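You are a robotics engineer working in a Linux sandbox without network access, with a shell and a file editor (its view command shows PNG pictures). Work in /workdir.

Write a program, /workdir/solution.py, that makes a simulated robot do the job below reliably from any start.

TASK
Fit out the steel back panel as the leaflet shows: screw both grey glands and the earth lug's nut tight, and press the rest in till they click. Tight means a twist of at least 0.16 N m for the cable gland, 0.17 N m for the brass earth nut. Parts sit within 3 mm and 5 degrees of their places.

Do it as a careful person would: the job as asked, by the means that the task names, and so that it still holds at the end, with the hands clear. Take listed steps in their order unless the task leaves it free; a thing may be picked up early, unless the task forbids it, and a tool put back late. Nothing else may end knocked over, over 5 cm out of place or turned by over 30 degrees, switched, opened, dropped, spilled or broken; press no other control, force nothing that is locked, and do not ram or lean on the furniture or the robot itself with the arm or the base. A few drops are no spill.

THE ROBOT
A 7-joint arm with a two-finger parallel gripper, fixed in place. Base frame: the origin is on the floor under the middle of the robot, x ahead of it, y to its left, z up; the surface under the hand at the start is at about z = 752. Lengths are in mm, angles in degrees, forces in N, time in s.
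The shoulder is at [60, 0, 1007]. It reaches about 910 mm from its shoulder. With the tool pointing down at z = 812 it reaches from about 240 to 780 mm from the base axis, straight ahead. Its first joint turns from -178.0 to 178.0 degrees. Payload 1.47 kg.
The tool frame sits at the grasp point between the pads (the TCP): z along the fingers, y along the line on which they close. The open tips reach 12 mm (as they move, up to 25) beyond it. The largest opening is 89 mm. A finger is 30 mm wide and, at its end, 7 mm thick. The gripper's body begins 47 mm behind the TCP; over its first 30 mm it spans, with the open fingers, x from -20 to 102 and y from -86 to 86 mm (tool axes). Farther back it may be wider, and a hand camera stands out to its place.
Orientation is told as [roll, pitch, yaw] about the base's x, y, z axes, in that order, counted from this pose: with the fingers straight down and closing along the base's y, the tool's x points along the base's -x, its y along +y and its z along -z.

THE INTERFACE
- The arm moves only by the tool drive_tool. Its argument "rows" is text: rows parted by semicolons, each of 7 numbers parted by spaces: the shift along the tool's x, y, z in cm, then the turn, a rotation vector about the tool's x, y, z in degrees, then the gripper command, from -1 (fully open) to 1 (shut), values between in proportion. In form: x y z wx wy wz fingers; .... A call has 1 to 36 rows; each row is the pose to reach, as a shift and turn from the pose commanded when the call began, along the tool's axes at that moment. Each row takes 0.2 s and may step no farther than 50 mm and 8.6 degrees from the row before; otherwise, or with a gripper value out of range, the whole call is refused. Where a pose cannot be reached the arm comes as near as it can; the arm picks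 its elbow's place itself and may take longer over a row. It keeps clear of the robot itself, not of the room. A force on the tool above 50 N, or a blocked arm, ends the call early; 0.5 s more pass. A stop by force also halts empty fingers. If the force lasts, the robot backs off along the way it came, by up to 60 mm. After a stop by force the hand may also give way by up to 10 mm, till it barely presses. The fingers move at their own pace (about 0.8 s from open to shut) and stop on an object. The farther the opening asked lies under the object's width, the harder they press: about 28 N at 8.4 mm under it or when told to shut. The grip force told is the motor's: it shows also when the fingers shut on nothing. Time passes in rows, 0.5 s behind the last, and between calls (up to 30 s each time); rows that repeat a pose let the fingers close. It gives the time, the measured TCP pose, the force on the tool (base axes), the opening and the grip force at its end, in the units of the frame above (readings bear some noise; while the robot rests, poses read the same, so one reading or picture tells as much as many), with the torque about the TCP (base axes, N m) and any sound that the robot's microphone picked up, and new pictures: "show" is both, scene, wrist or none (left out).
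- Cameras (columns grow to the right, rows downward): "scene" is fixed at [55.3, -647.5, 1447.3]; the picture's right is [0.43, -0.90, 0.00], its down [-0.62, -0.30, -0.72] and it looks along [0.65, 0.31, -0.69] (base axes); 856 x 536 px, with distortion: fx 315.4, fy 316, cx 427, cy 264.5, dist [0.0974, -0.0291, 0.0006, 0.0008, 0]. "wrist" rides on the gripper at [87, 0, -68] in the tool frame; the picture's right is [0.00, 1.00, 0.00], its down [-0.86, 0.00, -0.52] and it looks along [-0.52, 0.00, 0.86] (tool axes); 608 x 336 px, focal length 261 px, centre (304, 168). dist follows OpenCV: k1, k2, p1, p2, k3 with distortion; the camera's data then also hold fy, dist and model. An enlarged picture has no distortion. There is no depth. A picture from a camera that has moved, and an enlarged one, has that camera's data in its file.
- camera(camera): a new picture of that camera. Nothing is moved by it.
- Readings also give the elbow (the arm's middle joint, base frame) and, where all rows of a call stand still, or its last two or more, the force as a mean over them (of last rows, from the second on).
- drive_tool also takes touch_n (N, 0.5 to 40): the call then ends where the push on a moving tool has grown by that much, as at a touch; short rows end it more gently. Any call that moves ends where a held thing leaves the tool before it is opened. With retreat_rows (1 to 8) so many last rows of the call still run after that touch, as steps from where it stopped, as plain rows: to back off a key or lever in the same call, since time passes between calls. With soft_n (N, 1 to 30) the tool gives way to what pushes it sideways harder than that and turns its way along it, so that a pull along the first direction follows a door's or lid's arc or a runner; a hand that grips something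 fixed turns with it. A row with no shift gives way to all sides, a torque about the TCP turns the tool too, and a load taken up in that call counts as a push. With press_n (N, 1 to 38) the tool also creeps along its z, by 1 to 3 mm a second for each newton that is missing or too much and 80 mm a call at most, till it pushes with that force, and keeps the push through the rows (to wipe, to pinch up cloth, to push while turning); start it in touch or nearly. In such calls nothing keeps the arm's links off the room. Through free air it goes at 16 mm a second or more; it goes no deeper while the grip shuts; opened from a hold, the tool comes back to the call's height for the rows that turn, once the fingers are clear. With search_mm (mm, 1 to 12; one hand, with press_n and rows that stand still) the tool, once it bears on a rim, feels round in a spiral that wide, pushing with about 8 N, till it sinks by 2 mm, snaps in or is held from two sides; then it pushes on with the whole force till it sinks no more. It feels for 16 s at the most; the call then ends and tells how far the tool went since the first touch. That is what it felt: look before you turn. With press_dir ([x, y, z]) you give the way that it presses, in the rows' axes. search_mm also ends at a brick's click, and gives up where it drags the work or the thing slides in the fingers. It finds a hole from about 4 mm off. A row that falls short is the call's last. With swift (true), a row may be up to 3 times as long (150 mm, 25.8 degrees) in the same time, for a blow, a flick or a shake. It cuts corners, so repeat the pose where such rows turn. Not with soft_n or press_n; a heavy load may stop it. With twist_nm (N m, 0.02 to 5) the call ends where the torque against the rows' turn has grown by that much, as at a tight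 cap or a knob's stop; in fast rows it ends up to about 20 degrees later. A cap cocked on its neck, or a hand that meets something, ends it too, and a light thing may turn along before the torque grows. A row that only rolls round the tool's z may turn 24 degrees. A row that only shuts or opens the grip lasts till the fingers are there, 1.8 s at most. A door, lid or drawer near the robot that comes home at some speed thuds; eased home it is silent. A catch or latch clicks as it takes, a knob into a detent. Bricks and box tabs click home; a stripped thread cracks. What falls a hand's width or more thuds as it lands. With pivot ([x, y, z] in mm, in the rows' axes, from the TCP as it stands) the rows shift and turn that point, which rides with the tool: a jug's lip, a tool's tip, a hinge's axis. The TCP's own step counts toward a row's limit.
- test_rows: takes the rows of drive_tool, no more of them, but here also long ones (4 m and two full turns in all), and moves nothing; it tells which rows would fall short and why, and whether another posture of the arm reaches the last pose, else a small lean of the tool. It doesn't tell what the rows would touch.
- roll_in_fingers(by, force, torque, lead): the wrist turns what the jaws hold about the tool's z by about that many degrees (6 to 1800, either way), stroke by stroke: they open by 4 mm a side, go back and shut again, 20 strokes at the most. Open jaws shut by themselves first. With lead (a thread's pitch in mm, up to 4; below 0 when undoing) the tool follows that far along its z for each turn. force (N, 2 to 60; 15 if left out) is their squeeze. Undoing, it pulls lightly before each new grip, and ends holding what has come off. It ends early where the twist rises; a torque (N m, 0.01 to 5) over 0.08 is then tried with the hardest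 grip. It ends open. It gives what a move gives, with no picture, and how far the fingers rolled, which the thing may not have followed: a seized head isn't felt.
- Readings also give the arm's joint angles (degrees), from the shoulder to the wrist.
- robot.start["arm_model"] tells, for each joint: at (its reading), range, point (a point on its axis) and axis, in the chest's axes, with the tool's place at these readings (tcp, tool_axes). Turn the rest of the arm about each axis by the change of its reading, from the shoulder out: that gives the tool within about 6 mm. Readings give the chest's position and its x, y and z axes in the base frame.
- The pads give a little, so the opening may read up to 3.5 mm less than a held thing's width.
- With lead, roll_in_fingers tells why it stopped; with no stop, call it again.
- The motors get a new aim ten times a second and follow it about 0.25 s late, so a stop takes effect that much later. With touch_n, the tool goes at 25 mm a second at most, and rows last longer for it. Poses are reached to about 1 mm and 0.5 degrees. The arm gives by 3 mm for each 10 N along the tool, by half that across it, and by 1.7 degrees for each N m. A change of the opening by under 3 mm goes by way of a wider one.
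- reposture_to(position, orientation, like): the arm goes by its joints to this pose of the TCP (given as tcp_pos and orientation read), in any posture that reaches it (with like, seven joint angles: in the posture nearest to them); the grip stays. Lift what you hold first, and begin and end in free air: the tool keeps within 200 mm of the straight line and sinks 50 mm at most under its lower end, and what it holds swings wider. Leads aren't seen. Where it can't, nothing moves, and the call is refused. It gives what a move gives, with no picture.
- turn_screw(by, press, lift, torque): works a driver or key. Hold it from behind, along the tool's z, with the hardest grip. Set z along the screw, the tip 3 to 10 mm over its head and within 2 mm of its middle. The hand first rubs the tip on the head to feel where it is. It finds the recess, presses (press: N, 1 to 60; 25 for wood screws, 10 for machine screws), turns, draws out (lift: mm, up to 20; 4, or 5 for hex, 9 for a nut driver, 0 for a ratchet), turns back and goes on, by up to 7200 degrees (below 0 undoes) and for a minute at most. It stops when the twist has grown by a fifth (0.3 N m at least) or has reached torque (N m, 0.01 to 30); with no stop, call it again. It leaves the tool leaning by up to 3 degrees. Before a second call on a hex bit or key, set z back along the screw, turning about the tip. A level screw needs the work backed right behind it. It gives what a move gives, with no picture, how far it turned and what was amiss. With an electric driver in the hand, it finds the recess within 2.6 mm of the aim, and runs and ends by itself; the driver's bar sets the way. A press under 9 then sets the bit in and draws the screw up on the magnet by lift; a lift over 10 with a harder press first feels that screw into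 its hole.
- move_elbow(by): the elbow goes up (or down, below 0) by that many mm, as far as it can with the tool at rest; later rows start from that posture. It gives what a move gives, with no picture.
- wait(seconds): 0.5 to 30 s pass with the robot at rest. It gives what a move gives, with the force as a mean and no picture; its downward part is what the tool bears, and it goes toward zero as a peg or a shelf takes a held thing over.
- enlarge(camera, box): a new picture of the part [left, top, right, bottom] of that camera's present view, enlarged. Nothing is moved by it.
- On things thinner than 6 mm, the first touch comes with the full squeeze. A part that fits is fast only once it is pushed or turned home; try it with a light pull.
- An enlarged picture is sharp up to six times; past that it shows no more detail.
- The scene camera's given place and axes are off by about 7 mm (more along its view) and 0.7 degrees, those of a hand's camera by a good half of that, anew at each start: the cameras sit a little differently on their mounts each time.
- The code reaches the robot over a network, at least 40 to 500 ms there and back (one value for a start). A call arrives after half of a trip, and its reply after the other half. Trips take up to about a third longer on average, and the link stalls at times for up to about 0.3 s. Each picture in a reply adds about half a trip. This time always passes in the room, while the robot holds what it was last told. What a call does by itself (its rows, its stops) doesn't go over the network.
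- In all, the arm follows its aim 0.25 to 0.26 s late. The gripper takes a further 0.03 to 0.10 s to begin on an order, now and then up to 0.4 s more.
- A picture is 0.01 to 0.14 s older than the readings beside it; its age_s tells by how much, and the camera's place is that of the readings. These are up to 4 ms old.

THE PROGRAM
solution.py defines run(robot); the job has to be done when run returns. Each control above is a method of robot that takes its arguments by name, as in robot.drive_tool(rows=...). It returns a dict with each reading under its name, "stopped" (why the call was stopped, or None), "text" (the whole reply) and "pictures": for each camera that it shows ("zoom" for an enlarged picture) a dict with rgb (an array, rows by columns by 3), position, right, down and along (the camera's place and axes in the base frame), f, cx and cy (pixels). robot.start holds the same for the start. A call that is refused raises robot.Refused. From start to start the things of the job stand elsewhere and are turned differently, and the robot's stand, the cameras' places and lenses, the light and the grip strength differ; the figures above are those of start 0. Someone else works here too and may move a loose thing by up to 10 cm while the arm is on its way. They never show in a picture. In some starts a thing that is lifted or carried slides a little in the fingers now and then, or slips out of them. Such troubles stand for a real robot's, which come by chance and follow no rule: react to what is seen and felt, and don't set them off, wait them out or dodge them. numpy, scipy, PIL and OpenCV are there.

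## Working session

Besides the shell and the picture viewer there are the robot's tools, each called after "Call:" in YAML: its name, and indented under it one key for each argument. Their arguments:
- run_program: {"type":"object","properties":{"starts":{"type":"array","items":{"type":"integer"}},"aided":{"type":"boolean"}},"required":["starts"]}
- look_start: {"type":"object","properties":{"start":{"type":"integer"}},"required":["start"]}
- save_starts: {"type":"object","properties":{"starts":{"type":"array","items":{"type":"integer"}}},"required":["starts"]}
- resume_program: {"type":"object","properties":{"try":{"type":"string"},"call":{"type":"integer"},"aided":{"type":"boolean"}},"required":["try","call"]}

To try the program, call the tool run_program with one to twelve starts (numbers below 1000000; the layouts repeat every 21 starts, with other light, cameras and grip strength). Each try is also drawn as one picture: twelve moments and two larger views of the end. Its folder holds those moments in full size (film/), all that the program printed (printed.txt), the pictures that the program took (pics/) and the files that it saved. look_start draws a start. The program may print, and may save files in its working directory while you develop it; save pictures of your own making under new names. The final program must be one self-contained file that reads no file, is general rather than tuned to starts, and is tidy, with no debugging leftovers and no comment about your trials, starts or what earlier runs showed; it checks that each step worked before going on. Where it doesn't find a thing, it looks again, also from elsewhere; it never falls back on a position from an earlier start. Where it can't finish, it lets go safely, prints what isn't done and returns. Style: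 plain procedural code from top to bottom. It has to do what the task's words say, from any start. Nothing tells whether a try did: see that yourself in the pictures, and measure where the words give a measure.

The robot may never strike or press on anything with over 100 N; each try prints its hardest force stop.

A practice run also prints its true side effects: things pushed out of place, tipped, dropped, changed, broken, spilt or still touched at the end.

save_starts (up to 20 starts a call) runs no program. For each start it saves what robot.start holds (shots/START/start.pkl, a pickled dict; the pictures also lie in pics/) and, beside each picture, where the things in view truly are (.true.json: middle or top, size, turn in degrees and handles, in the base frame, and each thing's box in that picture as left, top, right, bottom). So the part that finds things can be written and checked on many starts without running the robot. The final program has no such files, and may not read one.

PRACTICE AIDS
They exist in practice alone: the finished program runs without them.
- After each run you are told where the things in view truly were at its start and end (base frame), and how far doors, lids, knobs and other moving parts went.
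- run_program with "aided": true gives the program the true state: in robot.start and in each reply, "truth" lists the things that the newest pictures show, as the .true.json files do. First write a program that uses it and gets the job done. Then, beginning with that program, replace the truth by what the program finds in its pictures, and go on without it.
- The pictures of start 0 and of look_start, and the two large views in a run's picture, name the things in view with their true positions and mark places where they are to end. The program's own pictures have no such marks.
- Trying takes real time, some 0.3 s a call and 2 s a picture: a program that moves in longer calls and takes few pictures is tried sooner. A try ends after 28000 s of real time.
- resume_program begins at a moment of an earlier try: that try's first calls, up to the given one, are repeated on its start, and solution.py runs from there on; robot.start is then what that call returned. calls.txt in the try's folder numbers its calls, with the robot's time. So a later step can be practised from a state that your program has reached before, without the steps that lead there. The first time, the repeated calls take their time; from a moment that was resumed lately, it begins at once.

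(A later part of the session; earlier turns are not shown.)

```bash
cd /workdir && cat src/a_head.py src/b_arm.py src/c_world.py
```

```text
"""Fits out the steel back panel in the leaflet's order."""
from copy import deepcopy
from itertools import product
from types import SimpleNamespace

import cv2
import numpy as np
from scipy import ndimage
from scipy.optimize import least_squares
from scipy.spatial import ConvexHull
from scipy.spatial.transform import Rotation

S = SimpleNamespace()  # what is known about the robot and the bench
X, Y, Z = np.eye(3)

# The robot.
DOWN = np.diag([-1.0, 1.0, -1.0])  # the tool's axes at orientation [0, 0, 0]
FULL_OPENING = 89.0
JOINT_LOW = np.array([-170, -72, -1, 16, -115, -40, -166])
JOINT_HIGH = np.array([170, 110, 1, 166, 115, 165, 166])
CAMERA_AT = np.array([87.0, 0.0, -68.0])  # the hand camera in the tool frame
CAMERA_AXES = np.array([[0, 1, 0], [-0.8561, 0, -0.5168], [-0.5168, 0, 0.8561]]).T
FOCAL, WIDTH, HEIGHT = 261.1, 608, 336

# The workplace, in the bench frame: u along the panel, v towards the wall, h above the mat.
PANEL_TOP, BOARD_TOP, NEST_FLOOR, STUD_TOP, LUG_SHEET = 30.0, 15.0, 3.0, 45.5, 1.2
# The leaflet's steps in their order: part, u, v.
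PLACES = [("gland", 112, -62), ("gland", 48, -62), ("grommet", -15, -62), ("grommet", -65, -62),
          ("grommet", -115, -62), ("clip", 130, 0), ("clip", 75, 0), ("clip", 20, 0), ("grille", -70, 52),
          ("green lamp", 40, 62), ("red lamp", 95, 62), ("lug", -131, 0), ("nut", -155, 0),
          ("buffer", 168, 83), ("buffer", -168, 83), ("buffer", 168, -83), ("buffer", -168, -83)]
THREADS = {"gland": (1.5, 0.3, 1050), "nut": (1.0, 0.22, 2130)}  # lead, torque, degrees till it bears
# The panel's holes: u, v, width.
HOLES = np.array([[112, -62, 19], [48, -62, 19], [-15, -62, 19], [-65, -62, 19], [-115, -62, 19],
                  [130, 0, 10], [75, 0, 10], [20, 0, 10], [95, 62, 15], [40, 62, 15],
                  [168, -83, 9], [-168, -83, 9], [168, 83, 9], [-168, 83, 9]], float)
# The round nests in the two parts boards: u, v, width.
NESTS = np.array([[-260, 30, 22], [-260, -30, 22], [-260, -90, 22], [260, 35, 22], [320, 35, 22],
                  [260, -30, 17.5], [315, -30, 17.5],
                  [-315, -35, 11], [-370, -35, 11], [-315, -90, 11], [-370, -90, 11]])
# Fixed shapes, later ones over earlier ones: u from, u to, v from, v to, h.
MAT = (-590, 590, -222, 455, 0)
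JIG = [(-210, 210, -117, 117, 8), (-190, 190, -105, 105, PANEL_TOP),
       (-212, -182, 24, 56, 46), (182, 212, 24, 56, 46), (-158, -152, -3, 3, 46),
       (-112, -28, 30, 74, 8)]
BOARDS = [(-400, -230, -125, 125, BOARD_TOP), (230, 400, -125, 125, BOARD_TOP)]
LUG_REST = (257, 313, 80, 110, 23)
POCKETS = [(-378, -292, 62, 108, NEST_FLOOR)] + [(u - 7, u + 7, -95, -85, NEST_FLOOR) for u in (260, 315, 370)]
ROOM = [(-900, -640, -222, 600, 140), (640, 900, -222, 600, 140), (-900, -760, 100, 600, 320),
        (760, 900, 100, 600, 320), (-900, 900, 455, 600, 2000)]
LEAFLET_SIZE, BIN_SIZE = (426, 193, 270), (152, 236, 128)  # width, depth, height
LEAFLET_LEAN = 30.0
STATIONS = [(-420, -140), (-140, -140), (140, -140), (420, -140), (480, 70), (200, 70), (-200, 70), (-480, 70),
            (-380, 270), (0, 200), (380, 270)]  # where the survey looks
SURVEY_OFFSETS = [(0, 0), (0, 0), (70, -40), (0, 0), (-70, 40), (0, 0)]  # for the looks of one step
MAP_CORNER, MAP_SHAPE = np.array([-900, -320]), (860, 1801)  # height maps have 1 mm cells
MARGINS = (2, 3, 5, 10)  # side room for the hand, from the least that will do to plenty
SKEWS = [(10, 0, 0), (-10, 0, 0), (0, 0, 20), (0, 0, -20), (16, 0, 0), (-16, 0, 0)]
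STAND_OFF = 62.0  # how far back the hand waits, and looks, before it takes a part
CLEAR_FIT, FAINT_FIT = 0.33, 0.12  # scores of a fit: beyond doubt, and the least that may be a part


# ---------------------------------------------------------------- geometry

def unit(v):
    v = np.asarray(v, float)
    return v / np.maximum(np.linalg.norm(v, axis=-1, keepdims=True), 1e-9)


def turn(axis, degrees):
    """The matrix (or matrices) of a turn about an axis."""
    vector = unit(axis) * np.asarray(degrees, float)[..., None]
    return Rotation.from_rotvec(vector, degrees=True).as_matrix()


def angle(a, b):
    return np.degrees(np.arccos(np.clip(np.sum(unit(a) * unit(b), -1), -1, 1)))


def swing(a, b):
    """The smallest turn that takes the direction a to the direction b."""
    axis = np.cross(a, b)
    if np.linalg.norm(axis) < 1e-7:
        axis = np.cross(a, X if abs(unit(a)[0]) < 0.9 else Y)
    return turn(axis, angle(a, b))


def turn_between(a, b):
    return np.degrees(Rotation.from_matrix(np.swapaxes(a, -1, -2) @ b).magnitude())


def azimuth(p):
    """The bearing of a point from the arm's first joint."""
    p = np.asarray(p)
    return np.degrees(np.arctan2(p[..., 1] - S.shoulder[1], p[..., 0] - S.shoulder[0]))


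def on_bench(u, v, h=0.0):
    """Bench frame (u along the panel, v towards the wall, h above the mat) to base frame."""
    return S.origin + np.stack(np.broadcast_arrays(u, v, h), -1) @ S.axes.T


def to_bench(p):
    return (np.asarray(p) - S.origin) @ S.axes


# ---------------------------------------------------------------- the arm

def forward(q):
    """Tool poses, joint axes and points on them, for rows of joint angles."""
    model = S.robot.start["arm_model"]
    R = np.tile(np.array(S.robot.start["chest axes"]).T, (len(q), 1, 1))
    t = np.tile(np.array(S.robot.start["chest position"]), (len(q), 1))
    axes, points = [], []
    for j, (axis, point) in enumerate(zip(unit(model["axis"]), np.array(model["point"]))):
        axes.append(R @ axis)
        points.append(R @ point + t)
        R = R @ turn(axis, q[:, j] - model["at"][j])
        t = points[-1] - R @ point
    return (R @ np.array(model["tcp"]) + t, R @ np.array(model["tool_axes"]).T,
            np.stack(axes, 1), np.stack(points, 1))


def inverse(p, R, seed=None):
    """Joint angles with the elbow up for tool poses, and which of them are safely in reach."""
    p, R = np.reshape(p, (-1, 3)), np.reshape(R, (-1, 3, 3))
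    q = np.tile([0.0, 15, 0, 100, 0, 65, 0], (len(p), 1))
    q[:, 0] = azimuth(p - 240 * R[:, :, 2])
    q[:, 6] = (q[:, 0] - np.degrees(np.arctan2(-R[:, 0, 1], R[:, 1, 1]))) % 360 - 180
    if seed is not None:
        q[:] = seed
        q[:, 2] = 0
    free = [0, 1, 3, 4, 5, 6]
    for _ in range(30):
        at, axes_at, axes, points = forward(q)
        miss = np.hstack([(p - at) / 300,
                          Rotation.from_matrix(R @ axes_at.transpose(0, 2, 1)).as_rotvec()])
        if np.abs(miss).max() < 1e-4:
            break
        J = np.concatenate([np.cross(axes, at[:, None] - points) / 300, axes], 2)[:, free]
        step = np.linalg.solve(J @ J.transpose(0, 2, 1) + 5e-4 * np.eye(6), J @ miss[..., None])[..., 0]
        q[:, free] += np.degrees(step / np.maximum(1, np.abs(step).max(1, keepdims=True) / 0.5))
    if seed is None:
        q[:, 6] = (q[:, 6] + 180) % 360 - 180
    inside = np.all((q >= JOINT_LOW) & (q <= JOINT_HIGH), 1)
    return q, inside & (np.abs(miss).max(1) < 2e-3)


def tip_reach(opening):
    """How far the finger tips stand beyond the TCP."""
    return np.sqrt(55.4 ** 2 - (opening / 2 - 8.5) ** 2) - 30.1


def take(reply, aim=None):
    """Keeps a reply's readings, and the pose that the arm is now told to hold."""
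    S.reply = reply
    S.p = np.array(reply["tcp_pos"], float)
    S.R = Rotation.from_euler("xyz", reply["orientation"], degrees=True).as_matrix() @ DOWN
    close = aim and np.linalg.norm(aim[0] - S.p) < 3 and turn_between(aim[1], S.R) < 1.5
    S.aim = aim if close and not reply["stopped"] else (S.p, S.R)
    S.heard += [line[6:].strip() for line in reply["text"].splitlines() if line.startswith("heard:")]
    return reply


def follow(poses, **options):
    """Drives the tool through poses, one a row. False where the arm was stopped."""
    for first in range(0, len(poses), 36):
        p0, R0 = S.aim
        batch = poses[first:first + 36]
        rows = [np.r_[R0.T @ (p - p0) / 10, Rotation.from_matrix(R0.T @ R).as_rotvec(degrees=True),
                      1 - 2 * S.opening / FULL_OPENING] for p, R in batch]
        text = "; ".join(" ".join(f"{value:.4f}" for value in row) for row in rows)
        if take(S.robot.drive_tool(rows=text, **options), batch[-1])["stopped"]:
            return False
    return True


def line(start, end, step=45.0):
    """Poses along a straight way, at most a step apart."""
    vector = Rotation.from_matrix(start[1].T @ end[1]).as_rotvec()
    count = int(max(1, np.ceil(np.linalg.norm(end[0] - start[0]) / step),
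                    np.ceil(np.degrees(np.linalg.norm(vector)) / 8)))
    return [(start[0] + (end[0] - start[0]) * k / count,
             start[1] @ Rotation.from_rotvec(vector * k / count).as_matrix())
            for k in range(1, count + 1)]


def shift(by, step=45.0, **options):
    """Moves the tool straight by a vector."""
    return follow(line(S.aim, (S.aim[0] + by, S.aim[1]), step), **options)


def settle_at(p, R):
    """Brings the measured pose to the one asked for, as near as the joints allow."""
    for tolerance in (0.4, 0.5, 0.6, 0.7, 0.8):
        if np.linalg.norm(p - S.p) < tolerance and turn_between(R, S.R) < 0.6:
            break
        goal = (S.aim[0] + 0.7 * (p - S.p), R @ S.R.T @ S.aim[1])
        if not follow(line(S.aim, goal, 10) + [goal]):
            break


def set_fingers(opening):
    if opening != S.opening:
        S.opening = min(opening, FULL_OPENING)
        follow([S.aim] * 3)


def reposture(q):
    """Goes to a posture by the joints; where the robot plans no such move, by rows along the same way."""
    places, axes = forward(np.linspace(S.reply["joint angles"], q, 25))[:2]
    orientation = Rotation.from_matrix(axes[-1] @ DOWN).as_euler("xyz", degrees=True)
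    try:
        reply = S.robot.reposture_to(position=places[-1].tolist(), orientation=orientation.tolist(), like=q.tolist())
    except S.robot.Refused:
        dev_log("REFUSED", np.round(S.reply["joint angles"]), q.round())  # DEV
        poses = [S.aim, *zip(places[1:], axes[1:])]
        return follow([pose for ends in zip(poses, poses[1:]) for pose in line(*ends, 30)])
    return not take(reply, (places[-1], axes[-1]))["stopped"]


# ---------------------------------------------------------------- what stands in the way

def cells(uv):
    """Columns and rows of bench places in a height map."""
    return np.clip(np.rint(uv[..., :2] - MAP_CORNER), 0, np.array(MAP_SHAPE[::-1]) - 1).astype(np.int32)


def height_at(heights, uv):
    column, row = np.moveaxis(cells(np.asarray(uv)), -1, 0)
    return heights[row, column]


def draw_ground():
    """The height map of all that is fixed."""
    heights = np.zeros(MAP_SHAPE, np.float32)
    for u0, u1, v0, v1, h in JIG + BOARDS + [LUG_REST] + POCKETS + ROOM:
        cv2.rectangle(heights, *cells(np.array([[u0, v0], [u1, v1]])).tolist(), float(h), -1)
    for holes, floor in ((NESTS, NEST_FLOOR), (HOLES, JIG[0][4])):
        for u, v, width in holes:
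            cv2.circle(heights, cells(np.array([u, v])).tolist(), int(width / 2), floor, -1)
    return heights


def map_places(origin, yaw):
    """Every cell's place along and behind a front edge, given by its middle and its turn."""
    v, u = np.indices(MAP_SHAPE, np.float32) + (MAP_CORNER - origin)[::-1, None, None].astype(np.float32)
    cos, sin = np.cos(np.radians(yaw)), np.sin(np.radians(yaw))
    return u * cos + v * sin, v * cos - u * sin


def draw_part(heights, part):
    for points in outline_of(part):
        hull = cv2.convexHull(cells(points))
        left, top, width, height = cv2.boundingRect(hull)
        patch = heights[top:top + height, left:left + width]
        cover = cv2.fillConvexPoly(np.zeros_like(patch), hull - [left, top], float(points[:, 2].max()))
        np.maximum(patch, cover, out=patch)


def grow(heights, margin):
    return cv2.dilate(heights, cv2.getStructuringElement(cv2.MORPH_ELLIPSE, (2 * margin + 1,) * 2))


def update_world(target=None):
    """Height maps of all but a target part (what is known exactly, all, and that grown), and one for travel."""
    others = [part for part in S.parts if part.solid and part is not target]
    S.exact = np.maximum(S.ground, S.furniture)
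    for part in others:
        if part.kind:
            draw_part(S.exact, part)
    S.heights = S.exact.copy()
    for part in others:
        if not part.kind:
            draw_part(S.heights, part)
    S.grown = [grow(S.heights, margin) for margin in MARGINS]
    S.room = S.heights.copy()
    if target is not None:
        draw_part(S.room, target)
    S.room = grow(S.room, MARGINS[-1])


def outline_of(part):
    """A part's convex pieces in the bench frame; a wide post while its pose isn't known."""
    if part.kind:
        return [to_bench(part.p + piece @ part.R.T) for piece in KINDS[part.kind].pieces]
    return [to_bench(part.p) + ring(60 if part.width > 45 else 21, 22)]


def box_points(xs, ys, zs, spacing):
    """Points all over the faces of a box."""
    grid = np.stack(np.meshgrid(*[np.linspace(a, b, int(np.ceil(abs(b - a) / spacing)) + 1)
                                  for a, b in (xs, ys, zs)], indexing="ij"), -1)
    inner = np.zeros(grid.shape[:3], bool)
    inner[1:-1, 1:-1, 1:-1] = True
    return grid[~inner]


def hand_points(opening):
    """Points on the fingers and on the rest of the hand, in the tool frame."""
    y, z = opening / 2, tip_reach(opening)
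    finger = np.vstack([box_points((-15, 15), (y, y + 7), (z - 12, z), 3.5),
                        box_points((-15, 15), (y, y + 7), (z - 38, z - 16), 7),
                        box_points((-8, 8), (y + 12.5, y + 12.5), (z - 42, z - 8), 5)])
    link = np.vstack([box_points((-13, 13), (min(y + out, 86),) * 2, (z - back - 12, z - back), 13)
                      for out, back in ((14, 42), (26, 50), (38, 59), (49, 67))])
    body = np.vstack([link, link * [1, -1, 1], box_points((-20, 30), (-51, 51), (-90, -47), 15),
                      box_points((-38, 38), (-45, 45), (-240, -100), 20),
                      box_points((-55, -31), (-17, 17), (-117, -81), 12),
                      box_points((45, 110), (-35, 35), (-105, -60), 15)])
    return np.vstack([finger, finger * [1, -1, 1]]), body


def gap(p, R, points, heights):
    """For each pose, the least height of points in the tool frame over a height map."""
    least = np.empty(len(p))
    for first in range(0, len(p), 200):
        batch = slice(first, first + 200)
        places = to_bench(p[batch])[:, None] + points @ (R[batch].transpose(0, 2, 1) @ S.axes)
        least[batch] = (places[..., 2] - height_at(heights, places)).min(1)
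    return least


def in_sight(points, eyes):
    """Whether nothing in the height map stands between points and eyes."""
    start = to_bench(points)
    way = unit(to_bench(eyes) - start)
    steps = np.array([1.5, 3, 5, 8, 12, 17, 24, 33, 45, 60, 85, 120, 160])
    places = start[..., None, :] + way[..., None, :] * steps[:, None]
    return (places[..., 2] > height_at(S.exact, places)).all(-1)


def arm_clear(q):
    """Whether the wrist and the forearm stay off the room, for rows of joint angles."""
    joints = to_bench(forward(q)[3])
    middles = np.stack([joints[:, 6], joints[:, 5], 0.7 * joints[:, 5] + 0.3 * joints[:, 3]], 1)
    places = middles[:, :, None] + np.vstack([ring(62, -25, 10), ring(35, -62, 6)])
    return (places[..., 2] > height_at(S.room, places)).all((1, 2))


def hand_clear(p, R, above=12.0):
    """Whether the hand as it is now, with what it holds, has room to pass through poses."""
    fingers, body = hand_points(S.opening if S.held is None else S.reply["opening"])
    if S.held is not None:
        fingers = np.vstack([fingers, S.held.p + KINDS[S.held.kind].points @ S.held.R.T])
    return (gap(p, R, fingers[::3], S.room) > above) & (gap(p, R, body, S.room) > 4)


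def passable(q0, q1, here=None):
    """Whether the way between two postures is clear; the hand may leave a cramped pose here."""
    way = np.linspace(q0, q1, int(np.abs(q1 - q0)[:6].max() / 1.5 + abs(q1 - q0)[6] / 10) + 2)
    p, R = forward(way)[:2]
    clear = hand_clear(p, R) & arm_clear(way)
    if here:
        clear |= (np.linalg.norm(p - here[0], axis=1) + 3 * turn_between(R, here[1]) < 25) & (p[:, 2] > p[0, 2] - 1)
    return clear.all()


def ways_out(p, R, q, here=None):
    """Postures above and beside a pose that are reached from it in the clear, each with its cost."""
    inward = unit((S.shoulder - p) * [1, 1, 0])
    sides = [0 * Z, 50 * inward, -60 * inward, -70 * S.axes[:, 1], 140 * inward]
    offsets = np.array([rise * Z + side for rise in (25, 60, 120, 200, 300) for side in sides])
    over, fine = inverse(p + offsets, np.tile(R, (len(offsets), 1, 1)))
    costs = np.linalg.norm(offsets * [0.6, 0.6, 1], axis=1)
    return [(0, q)] + [(cost, stop) for cost, stop in zip(costs[fine], over[fine]) if passable(q, stop, here)]


def travel(p, R):
    """Goes to a pose in free air by the joints, by the lowest clear way."""
    (goal,), (reachable,) = inverse(p, R)
    start, here = np.array(S.reply["joint angles"]), (S.p, S.R)
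    if not reachable:
        return False
    stops = [start, goal]
    if not passable(start, goal, here):
        pairs = sorted(product(ways_out(*here, start, here), ways_out(p, R, goal)), key=lambda ends: ends[0][0] + ends[1][0])
        stops = next(([start, a, b, goal] for (_, a), (_, b) in pairs if passable(a, b, here)), None)
    if stops is None:
        dev_log("NO WAY", to_bench(S.p).round(), to_bench(p).round())  # DEV
        return False
    for a, b in zip(stops, stops[1:]):
        if a is b:
            continue
        for q in np.linspace(a, b, int(np.abs(b - a)[:6].max() / 65) + 2)[1:]:
            if not reposture(q):
                dev_log("TRAVEL STOP", to_bench(S.p).round(), S.reply["stopped"])  # DEV
                return False
    return np.linalg.norm(S.p - p) < 15 and turn_between(S.R, R) < 5 and follow([(p, R)])
```

```bash
cd /workdir && cat src/d_camera.py src/e_parts.py src/f_survey.py
```

```text
# ---------------------------------------------------------------- the hand camera

def corrected(picture, mount):
    """A picture whose camera data are put right by the mount's shift and turn."""
    axes = Rotation.from_matrix(np.array([picture[k] for k in ("right", "down", "along")]).T).as_matrix()
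    return SimpleNamespace(given=picture, rgb=picture.get("rgb"), f=picture["f"],
                           centre=np.array([picture["cx"], picture["cy"]]) - 0.5,
                           at=picture["position"] + axes @ mount[:3],
                           axes=axes @ Rotation.from_rotvec(mount[3:], degrees=True).as_matrix())


def camera_at(p, R):
    """The hand camera as it would stand at a tool pose."""
    right, down, along = (R @ CAMERA_AXES).T
    return corrected(dict(position=p + R @ CAMERA_AT, right=right, down=down, along=along,
                          f=FOCAL, cx=WIDTH / 2, cy=HEIGHT / 2), S.mount)


def project(view, points):
    local = (points - view.at) @ view.axes
    return view.centre + view.f * local[..., :2] / np.maximum(local[..., 2:], 1)


def rays(view, pixels):
    flat = (np.asarray(pixels, float) - view.centre) / view.f
    return np.concatenate([flat, np.ones_like(flat[..., :1])], -1) @ view.axes.T


def hit_level(view, pixels, z):
    """Where the rays through pixels meet a level plane."""
    way = rays(view, pixels)
    return view.at + way * (z - view.at[2]) / np.minimum(way[..., 2:], -0.02)


def sample(image, pixels, border=0):
    """An image's values at an array (rows by columns by 2) of pixel places."""
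    return cv2.remap(image, np.clip(pixels, -9, 2000).astype(np.float32), None, cv2.INTER_LINEAR,
                     borderValue=(border,) * 4)


def zoom(times, pixel):
    """An enlarged picture round a pixel of the hand camera's present view."""
    half = np.array([WIDTH, HEIGHT]) / 2 / np.clip(times, 1, 6)
    middle = np.clip(pixel, half, [WIDTH, HEIGHT] - half)
    box = [int(round(edge)) for edge in np.r_[middle - half, middle + half]]
    return corrected(S.robot.enlarge(camera="wrist", box=box)["pictures"]["zoom"], S.mount)


def zoom_on(point, span):
    """An enlarged picture of a point, about span mm high."""
    view = camera_at(S.p, S.R)
    depth = (point - view.at) @ view.axes[:, 2]
    return zoom(HEIGHT * depth / (FOCAL * span), project(view, point))


def view_pose(eye, target, yaw, row=101):
    """The tool pose with the camera at eye and the target in the given row of its picture."""
    R = turn(Z, yaw) @ DOWN
    R = swing(R @ CAMERA_AXES @ [0, (row - HEIGHT / 2) / FOCAL, 1], target - eye) @ R
    return eye - R @ CAMERA_AT, R


def viewpoints(target, count, distance=195, slants=(42, 54, 28), variety=0.0):
    """Tool poses from which the hand camera sees a point from well apart.

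    Earlier slants are liked better; variety is the weight given to turning the tool differently.
    """
    poses, eyes, costs = [], [], []
    for bearing in range(0, 360, 20):
        for rank, slant in enumerate(slants):
            eye = target + distance * turn(Z, bearing) @ turn(Y, slant) @ Z
            for roll in (0, -50, 50, -110, 110, 180):
                poses.append(view_pose(eye, target, bearing + 180 + roll, 140))
                eyes.append(eye)
                costs.append(7 * rank + abs(roll) / 10)
    p, R, eyes = np.array([pose[0] for pose in poses]), np.array([pose[1] for pose in poses]), np.array(eyes)
    q, usable = inverse(p, R)
    usable &= hand_clear(p, R, 20) & arm_clear(q)
    costs = np.array(costs) + 15 * ~in_sight(target - 8 * Z, eyes) + 100 * ~in_sight(target + 8 * Z, eyes) + 1000 * ~usable
    apart, now, chosen = np.full(len(p), 60 + 200 * variety), np.array(S.reply["joint angles"]), []
    for _ in range(count):
        best = np.argmin(costs - apart + np.abs(q - now).sum(1) / 25)
        if usable[best]:
            chosen.append((p[best], R[best]))
        turned = turn_between(R, R[best]) / 2 + angle(R[:, :, 2], R[best, :, 2])
        apart, now = np.minimum(apart, angle(eyes - target, eyes[best] - target) + variety * turned), q[best]
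    return chosen


# ---------------------------------------------------------------- finding the panel

def dark_spots(view):
    """Pixel places and areas of small dark spots on a bright ground."""
    grey = view.rgb.mean(2).astype(np.float32)
    ground = cv2.morphologyEx(grey, cv2.MORPH_CLOSE, np.ones((21, 21), np.uint8))
    _, _, stats, middles = cv2.connectedComponentsWithStats(
        ((grey < 0.68 * ground) & (ground > 90)).astype(np.uint8))
    width, height, area = stats[:, 2:].T
    keep = (area >= 5) & (area < 300) & (area > 0.6 * width * height)
    keep &= np.maximum(width, height) < 2.2 * np.minimum(width, height)
    return middles[keep], area[keep]


def match_panel(view):
    """Sets the bench frame from the panel's holes, if the picture shows their pattern."""
    pixels, areas = dark_spots(view)
    if len(pixels) < 8:
        return False
    level = view.at[2] - 480
    seen = hit_level(view, pixels, level)
    widths = 2 * np.sqrt(areas / np.pi) * ((seen - view.at) @ view.axes[:, 2]) / view.f
    spots, holes = seen[:, 0] + 1j * seen[:, 1], HOLES[:, 0] + 1j * HOLES[:, 1]
    one, other = np.nonzero(~np.eye(len(spots), dtype=bool))
    best = (0, None)
    for a, b in ((0, 2), (1, 3), (2, 4), (0, 4), (1, 8), (3, 9)):
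        factor = (spots[one] - spots[other]) / (holes[a] - holes[b])
        fits = (np.abs(np.abs(factor) - 1) < 0.25) & (widths[one] > 11) & (widths[other] > 9)
        placed = spots[one][fits, None] + factor[fits, None] * (holes - holes[a])
        gaps = np.abs(placed[..., None] - spots)
        scores = np.clip(1.5 - gaps.min(2) / 4, 0, 1).sum(1)
        if len(scores) and scores.max() > best[0]:
            best = (scores.max(), gaps[scores.argmax()])
    if best[0] < 8.5:
        return False
    used = best[1].min(1) < 5
    (factor, middle), *_ = np.linalg.lstsq(np.c_[holes[used], np.ones(used.sum())],
                                           spots[best[1].argmin(1)[used]], rcond=None)
    top = view.at + (np.array([middle.real, middle.imag, level]) - view.at) / abs(factor)
    S.origin, S.axes = top - PANEL_TOP * Z, turn(Z, np.degrees(np.angle(factor)))
    return True


def pattern_shift(view):
    """How far along u and v the panel's holes show from where they are expected."""
    u, v = np.meshgrid(np.arange(-215.0, 216), np.arange(-130.0, 131))
    grey = sample(view.rgb, project(view, on_bench(u, v, PANEL_TOP))).mean(2).astype(np.float32)
    ground = cv2.morphologyEx(grey, cv2.MORPH_CLOSE, np.ones((27, 27), np.uint8))
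    pattern = sum(np.hypot(u - a, v - b) < width / 2 for a, b, width in HOLES)[30:-30, 30:-30]
    match = cv2.matchTemplate((ground - grey) / (ground + 30), np.float32(pattern), cv2.TM_CCORR)
    return np.array(cv2.minMaxLoc(match)[3]) - 30


def hole_pixels(view, slack):
    """Which of the panel's holes a picture shows clearly, and at which pixels."""
    found = []
    for k, (u, v, width) in enumerate(HOLES + [*pattern_shift(view), 0]):
        half = width / 2 + slack
        du, dv = np.meshgrid(*[np.arange(-half, half, 0.3)] * 2)
        patch = sample(view.rgb, project(view, on_bench(u + du, v + dv, PANEL_TOP))).mean(2)
        rim = np.r_[patch[0], patch[-1], patch[:, 0], patch[:, -1]]
        ground, floor = np.median(rim), np.percentile(patch, 4)
        dark = np.clip((0.8 - (patch - floor) / max(ground - floor, 1)) / 0.5, 0, 1)
        area = dark.sum() * 0.3 ** 2 / (np.pi * width ** 2 / 4)
        if rim.min() > 0.72 * ground and floor < 0.5 * ground and 0.75 < area < 1.35:
            middle = on_bench(u + np.average(du, weights=dark), v + np.average(dv, weights=dark), PANEL_TOP)
            found.append((k, project(view, middle)))
    return found


def calibrate(views):
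    """Fits the camera's mount and the bench frame to the holes; returns the mean miss in mm."""
    def misses(x):
        axes, out = turn(Z, x[9]), [0.01 * x[:3], 0.1 * x[3:6]]
        for view, found in zip(views, seen):
            holes = np.c_[HOLES[[k for k, _ in found], :2], np.zeros(len(found))] @ axes.T + x[6:9]
            pixels = np.reshape([pixel for _, pixel in found], (-1, 2))
            out.append((hit_level(corrected(view.given, x[:6]), pixels, x[8]) - holes)[:, :2].ravel())
        return np.concatenate(out)

    for slack in (9, 6, 5):
        seen = [hole_pixels(corrected(view.given, S.mount), slack) for view in views]
        if sum(len(found) >= 3 for found in seen) < 6:
            return np.inf
        yaw = np.degrees(np.arctan2(S.axes[1, 0], S.axes[0, 0]))
        fit = least_squares(misses, np.r_[S.mount, S.origin + PANEL_TOP * Z, yaw], loss="soft_l1", f_scale=0.3)
        S.mount, S.origin, S.axes = fit.x[:6], fit.x[6:9] - PANEL_TOP * Z, turn(Z, fit.x[9])
    return np.abs(fit.fun[6:]).mean()


def bench_yaw():
    """The tool's yaw at which the hand camera stands on the wall's side."""
    return np.degrees(np.arctan2(S.axes[1, 1], S.axes[0, 1])) + 180


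def locate_panel():
    """Looks round from high up for the panel, then measures it and the camera's mount."""
    first = azimuth(S.p) / 2
    for bearing in first + np.array([0, -35, 35, -70, 70, 0, -15, 15, -105, 105]):
        eye = S.shoulder + turn(Z, bearing) @ [500, 0, 250]
        if not reposture(inverse(*view_pose(eye, eye - Z, bearing + 180, 125))[0][0]):
            continue
        set_fingers(FULL_OPENING)
        if not match_panel(zoom(1, [0, 0])):
            continue
        views = []
        for u, count, distance in ((0, 3, 360), (-80, 3, 220), (80, 3, 220)):
            middle = on_bench(u, -10, PANEL_TOP)
            for pose in viewpoints(middle, count, distance, (30, 12), 1.0):
                if travel(*pose):
                    views.append(zoom_on(middle, 230))
        dev_cal(views)  # DEV
        if calibrate(views) < 0.4:
            return True
    return False


def overview(stations):
    """Two wide pictures from each station, given as the bench place that it looks at."""
    views = []
    for u, v in stations:
        target, eye = on_bench(u, v), on_bench(u, v, 490)
        out = (eye - S.shoulder) * [1, 1, 0]
        eye += unit(out) * np.clip(np.linalg.norm(out), 340, 600) - out
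        if travel(*view_pose(eye, target, bench_yaw())):
            views += [zoom(1.66, [column, 0]) for column in (0, WIDTH)]
    return views


# ---------------------------------------------------------------- the parts' shapes
# A part's frame has its origin at the tip of the stem and z up along it.

def ring(radius, z, sides=32):
    turns = np.arange(sides) * 2 * np.pi / sides
    return np.c_[radius * np.cos(turns), radius * np.sin(turns), np.full(sides, float(z))]


def oblong(length, width, z):
    return np.array([[x * length / 2, y * width / 2, z] for x, y in ((1, 1), (-1, 1), (-1, -1), (1, -1))])


def lathe(*profile, sides=32):
    """The corners of a round or six-sided piece, from (radius, z) pairs."""
    return np.vstack([ring(radius, z, sides) for radius, z in profile])


def slab(*profile):
    """The corners of a four-sided piece, from (length, width, z) triples."""
    return np.vstack([oblong(*level) for level in profile])


def shape(colour, pieces, bare=(), marks=(), **facts):
    """A kind of part from convex pieces. Bare pieces lack its colour; marks are loops on its faces."""
    lines, planes = [], []
    for k, corners in enumerate([*pieces, *bare]):
        hull = ConvexHull(corners)
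        planes.append(np.unique(hull.equations.round(6), axis=0))
        for face, (triangle, others) in enumerate(zip(hull.simplices, hull.neighbors)):
            for corner, other in enumerate(others):
                normals = hull.equations[[face, other], :3]
                if face < other and angle(*normals) > 1:
                    lines.append((*corners[np.delete(triangle, corner)], *normals,
                                  angle(*normals) > 22, k < len(pieces)))
    for loop, normal in marks:
        lines += [(a, b, normal, normal, True, False) for a, b in zip(loop, np.roll(loop, 1, 0))]
    samples = []
    for a, b, *rest in lines:
        length = np.linalg.norm(b - a)
        count = int(np.ceil(length / 3))
        samples += [(a + (b - a) * (k + 0.5) / count, unit(b - a), length / count, *rest) for k in range(count)]
    names = ("at", "along", "length", "one", "other", "crease", "coloured")
    edges = SimpleNamespace(**{name: np.array(values) for name, values in zip(names, zip(*samples))})
    points = np.vstack([*pieces, *bare])
    return SimpleNamespace(colour=colour, pieces=[*pieces, *bare], edges=edges, planes=planes,
                           points=np.vstack([points, edges.at[::4]]),
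                           middle=(points.min(0) + points.max(0)) / 2, girth=0.7 * np.ptp(points, axis=0).sum(), **facts)


def lamp(colour):
    return shape(colour, [lathe((11.4, 9.2), (11.4, 19.4)), lathe((9.3, 19.4), (9.3, 24.6), (5.8, 28.7))],
                 bare=[lathe((6, 0), (7.8, 2), (7.8, 9.2))], period=0, seat=9.2, rests=(0, 90, 180), holds=[(9.2, 19.4, 22.8, 0, 0)])


TUNNEL = np.array([[11.9, 5, 10.3], [11.9, -5, 10.3], [11.9, -5, 19.3], [11.9, 5, 19.3]])
LUG_EYE = -24.0 * X  # the middle of the lug's ring, from its sleeve
# period: the turn after which a part looks the same (0 if it is round).
# seat: z of the shoulder that comes to rest on the panel.
# rests: the tilts at which it stays where it is put down.
# holds: bands for the pads, as z from, z to, width, the turn of the closing line from y, and the
# breadth of the flat that a pad meets. A part is seated by its first hold.
KINDS = {
    "gland": shape("white", [lathe((8.8, 0), (9.8, 1.2), (9.8, 7.8)), lathe((15.6, 7.8), (15.6, 13.8), sides=6),
                             lathe((10.5, 13.8), (10.5, 16.6)), lathe((14.5, 16.6), (14.5, 28.7), sides=6),
                             lathe((12.4, 28.7), (11.5, 32.6), (8.2, 35.7))], marks=[(ring(5, 35.7, 16), Z)],
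                   period=60, seat=7.8, rests=(0, 92, 180), holds=[(16.6, 28.7, 25.2, 30, 14), (16.6, 28.7, 29, 0, 0)]),
    "grommet": shape("blue", [lathe((8, 0), (9.9, 2.3), (9.9, 6.4)), lathe((15, 6.4), (15, 15.4)),
                              lathe((10.8, 15.4), (10.8, 18.3)), lathe((8.2, 18.3), (8.2, 22)),
                              lathe((5.3, 22), (5.3, 25))], period=0, seat=6.4, rests=(0, 48, 90, 180), holds=[(6.4, 15.4, 30, 0, 0)]),
    "clip": shape("white", [slab((9.4, 5.4, 0), (12, 8, 1.3), (12, 8, 7.2)), slab((23.8, 15.8, 7.2), (23.8, 15.8, 21.5))],
                  marks=[(TUNNEL, X), (TUNNEL * [-1, 1, 1], -X)],
                  period=180, seat=7.2, rests=(0, 90, 180), holds=[(7.2, 21.5, 16, 0, 24), (7.2, 21.5, 24, 90, 16)]),
    "grille": shape("black", [slab((80, 40, 0), (83, 43, 2), (83, 43, 7)), slab((94, 54, 7), (94, 54, 17))],
                    period=180, seat=7, rests=(0, 90, 180), holds=[(7, 17, 54, 0, 94)]),
    "green lamp": lamp("green"),
    "red lamp": lamp("red"),
    "lug": shape("sleeve", [slab((21.6, 9, 0), (24, 11.4, 1.2), (24, 11.4, 7.6), (21.6, 9, 8.8))],
                 bare=[lathe((7.3, 0), (7.3, 1.2)) + LUG_EYE],
                 marks=[(ring(3.7, 1.2, 16) + LUG_EYE, Z), (oblong(25, 4, 8.8), Z)],
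                 period=360, seat=0, rests=(0,), holds=[(0, 8.8, 12, 0, 20), (0, 8.8, 12, 180, 20)]),
    "nut": shape("brass", [lathe((6.6, 0), (6.6, 9.8)), lathe((11.6, 9.8), (11.6, 19))],
                 marks=[(ring(3.6, 19, 16), Z), (ring(3.6, 0, 16), -Z)], period=0, seat=9.8, rests=(0, 90, 180), holds=[(9.8, 19, 23.8, 0, 0)]),
    "buffer": shape("black", [lathe((3, 0), (4.7, 2.5), (4.7, 7.5)), lathe((13, 7.5), (13, 16.3), (11.4, 20.2))],
                    period=0, seat=7.5, rests=(0, 42, 90, 180), holds=[(7.5, 16.3, 26, 0, 0)]),
}


# ---------------------------------------------------------------- colours

def ramp(value, zero, one):
    return np.clip((value - zero) / (one - zero), 0, 1)


def on_level(views, images, points):
    """What each view's image shows at an array of points; NaN outside its picture."""
    return np.array([sample(np.float32(image), project(view, points), np.nan)
                     for view, image in zip(views, images)])


def white_balance(views):
    """Gains for red, green and blue that take the cast out, judged by the plywood boards."""
    u, v = np.meshgrid(np.r_[-390:-290:10, 340:390:10], np.r_[-10:50:10])
    wood = on_level(views, [view.rgb for view in views], on_bench(u, v, BOARD_TOP))
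    return np.float32([1.09, 1, 0.79] / np.nanmedian(wood / (wood[..., 1:2] + 1), (0, 1, 2)))


def colours(view, blur=0.8):
    """How much each pixel looks like each material, from 0 to 1."""
    r, g, b = np.moveaxis(cv2.GaussianBlur(view.rgb * S.balance, None, blur) + 2, 2, 0)
    red, blue = r / g, b / g
    mat = ramp(red, 0.85, 0.75) * ramp(blue, 0.66, 0.72) * ramp(blue, 1.05, 0.95)
    wood = ramp(red, 0.95, 1.02) * ramp(blue, 0.62, 0.7) * ramp(blue, 0.9, 0.84)
    known = np.r_[g[mat > 0.5], g[wood > 0.5] / 1.75]
    light = g / (np.median(known) if len(known) > 3000 else 100)
    plain = ramp(red, 0.74, 0.9) * ramp(red, 1.35, 1.15) * ramp(blue, 0.82, 0.92) * ramp(blue, 1.4, 1.2)
    maps = dict(black=plain * ramp(light, 1.0, 0.75), white=plain * ramp(light, 0.6, 0.9),
                blue=ramp(blue, 1.15, 1.5), red=ramp(red, 1.35, 1.8),
                green=ramp(blue, 0.74, 0.62) * ramp(red, 0.8, 0.65),
                brass=ramp(blue, 0.66, 0.52) * ramp(red, 0.6, 0.78) * ramp(red, 1.8, 1.5),
                sleeve=ramp(blue, 0.68, 0.55) * ramp(red, 1.25, 1.1))
    return {colour: likeness.astype(np.float16) for colour, likeness in maps.items()}


# ---------------------------------------------------------------- the survey

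def find_front_edge(seen, places, width, ends, u_range):
    """Middle, turn and clearness of a box's front edge, from its colour on the mat's level."""
    along, side = np.linspace(6 - width / 2, width / 2 - 6, 24), np.linspace(6, 60, 10)
    inner, outer = (np.concatenate([along + 1j * inset] + [end * (width / 2 - inset) + 1j * side for end in ends])
                    for inset in (4, -4))
    u, v = (a.ravel() for a in np.meshgrid(np.arange(*u_range, 4), np.arange(150, 330, 3)))
    found = []
    for yaw in range(-20, 21):
        scores = 0
        for spots, sign in ((inner, 1), (outer, -1)):
            at = (u + 1j * v - complex(*places[0, 0]))[:, None] + np.exp(1j * np.radians(yaw)) * spots
            index = np.array([at.imag, at.real]) / (places[0, 1, 0] - places[0, 0, 0])
            scores = scores + sign * ndimage.map_coordinates(seen, index, order=1).mean(1)
        best = scores.argmax()
        found.append((np.array([u[best], v[best]]), yaw, scores[best]))
    return max(found, key=lambda edge: edge[2])


def place_furniture(views, maps):
    """Puts the leaflet and the bin into the height map; False where one isn't made out."""
    places = np.stack(np.meshgrid(np.arange(-600.0, 600, 3), np.arange(100.0, 440, 3)), -1)
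    points = on_bench(places[..., 0], places[..., 1], 1)
    white, yellow = (np.nan_to_num(np.fmin.reduce(on_level(views, images, points)))
                     for images in ([m["white"] for m in maps], [m["brass"] + m["white"] for m in maps]))
    leaflet = find_front_edge(white, places, LEAFLET_SIZE[0], (-1, 1), (-100, 120))
    box = find_front_edge(yellow, places, BIN_SIZE[0], (-1,), (380, 540))
    along, behind = map_places(*leaflet[:2])
    slope = np.minimum((behind + 5) / np.tan(np.radians(LEAFLET_LEAN)), LEAFLET_SIZE[2])
    S.furniture = np.float32(np.where((np.abs(along) < LEAFLET_SIZE[0] / 2 + 4) & (behind > -5), slope, 0))
    along, behind = map_places(*box[:2])
    S.furniture[(along > -BIN_SIZE[0] / 2 - 10) & (behind > -20)] = BIN_SIZE[2]
    return min(leaflet[2], box[2]) > 0.3


def loose_part(colour, p, score, width):
    """A place that may hold a part. Its kind and pose come with a close look, which makes it fresh."""
    return SimpleNamespace(colour=colour, kind=None, p=p, R=None, score=score, width=width, solid=score > 0.45,
                           fresh=False, steady=False, seated=False)


def spot_parts(views, maps):
    """Places on the bench that show a part's colour, the clearest first."""
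    step = 2.0
    places = np.stack(np.meshgrid(np.arange(MAT[0] + 10, MAT[1] - 10, step), np.arange(MAT[2], MAT[3], step)), -1)
    ground = height_at(S.ground, places)
    points = on_bench(places[..., 0], places[..., 1], np.where(ndimage.maximum_filter(ground, 5) > 7, 22.0, 15.0))
    free = ndimage.maximum_filter(np.maximum(99 * height_at(S.furniture, places), ground), 3) < 20
    free &= np.any(np.abs(places) > [JIG[1][1], JIG[1][3]], -1)
    hollow = ndimage.maximum_filter(ground == NEST_FLOOR, 3)
    spots = []
    for colour in ("black", "white", "blue", "red", "green", "brass"):
        seen = np.sort(on_level(views, [m[colour] for m in maps], points), 0)
        rank = np.isfinite(seen).sum(0) // (5 if colour == "white" else 2)  # glare shows in some views only
        shown = np.nan_to_num(np.take_along_axis(seen, rank[None], 0)[0]) * free
        weight = 1 - 0.9 * (hollow & (colour == "black"))
        score = ndimage.gaussian_filter(shown * weight, 7 / step) / ndimage.gaussian_filter(weight, 7 / step)
        inside = ndimage.distance_transform_edt(ndimage.binary_closing(shown > 0.4, iterations=2)) * step
        score += 0.02 * ndimage.gaussian_filter(inside, 3)
        peaks = np.argwhere((score == ndimage.maximum_filter(score, 11)) & (score > 0.08) & free)
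        if colour == "white":
            score -= 3 * np.maximum(ndimage.gaussian_filter(shown, 30 / step) - 0.14, 0)
        for peak in sorted(map(tuple, peaks), key=lambda peak: -inside[peak]):
            if all(spot.colour != colour or np.linalg.norm(spot.p - points[peak]) > 0.8 * spot.width for spot in spots):
                spots.append(loose_part(colour, points[peak], score[peak], max(2 * inside[peak], 20)))
    return sorted(spots, key=lambda spot: -spot.score)


def spot_changes(before, views, known, colour):
    """Places away from the known ones where something has come to lie, taken for parts of a colour."""
    step = 2.0
    places = np.stack(np.meshgrid(np.arange(MAT[0] + 10, MAT[1] - 10, step), np.arange(MAT[2], MAT[3], step)), -1)
    points = on_bench(places[..., 0], places[..., 1], ndimage.grey_closing(height_at(S.ground, places), 12) + 10)
    total, count = np.zeros((2, *places.shape[:2]))
    for old in before:
        new = min(views, key=lambda view: np.linalg.norm(view.at - old.at) + np.linalg.norm(view.centre - old.centre))
        a, b = on_level([old, new], [old.rgb, new.rgb], points) + 20
        seen = np.isfinite(a + b).all(2) & (np.linalg.norm(new.at - old.at) < 8)
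        if seen.any():
            b *= np.median(a[seen] / b[seen], 0)
            total[seen] += ramp(np.abs(a - b)[seen].max(1) / (a + b)[seen].max(1), 0.025, 0.11)
            count += seen
    taken = S.furniture.copy()
    for part in known:
        draw_part(taken, part)
    change = total / np.maximum(count, 1) * (height_at(grow(taken, 4), places) == 0)
    score = ndimage.gaussian_filter(change, 6 / step)
    peaks = np.argwhere((score == ndimage.maximum_filter(score, 21)) & (score > 0.35))
    score = np.where(score > 0.6, 1 + score, 0.6 * score)  # faint changes are mostly shadows
    return [loose_part(colour, points[peak], score[peak], 40) for peak in map(tuple, peaks)]
```

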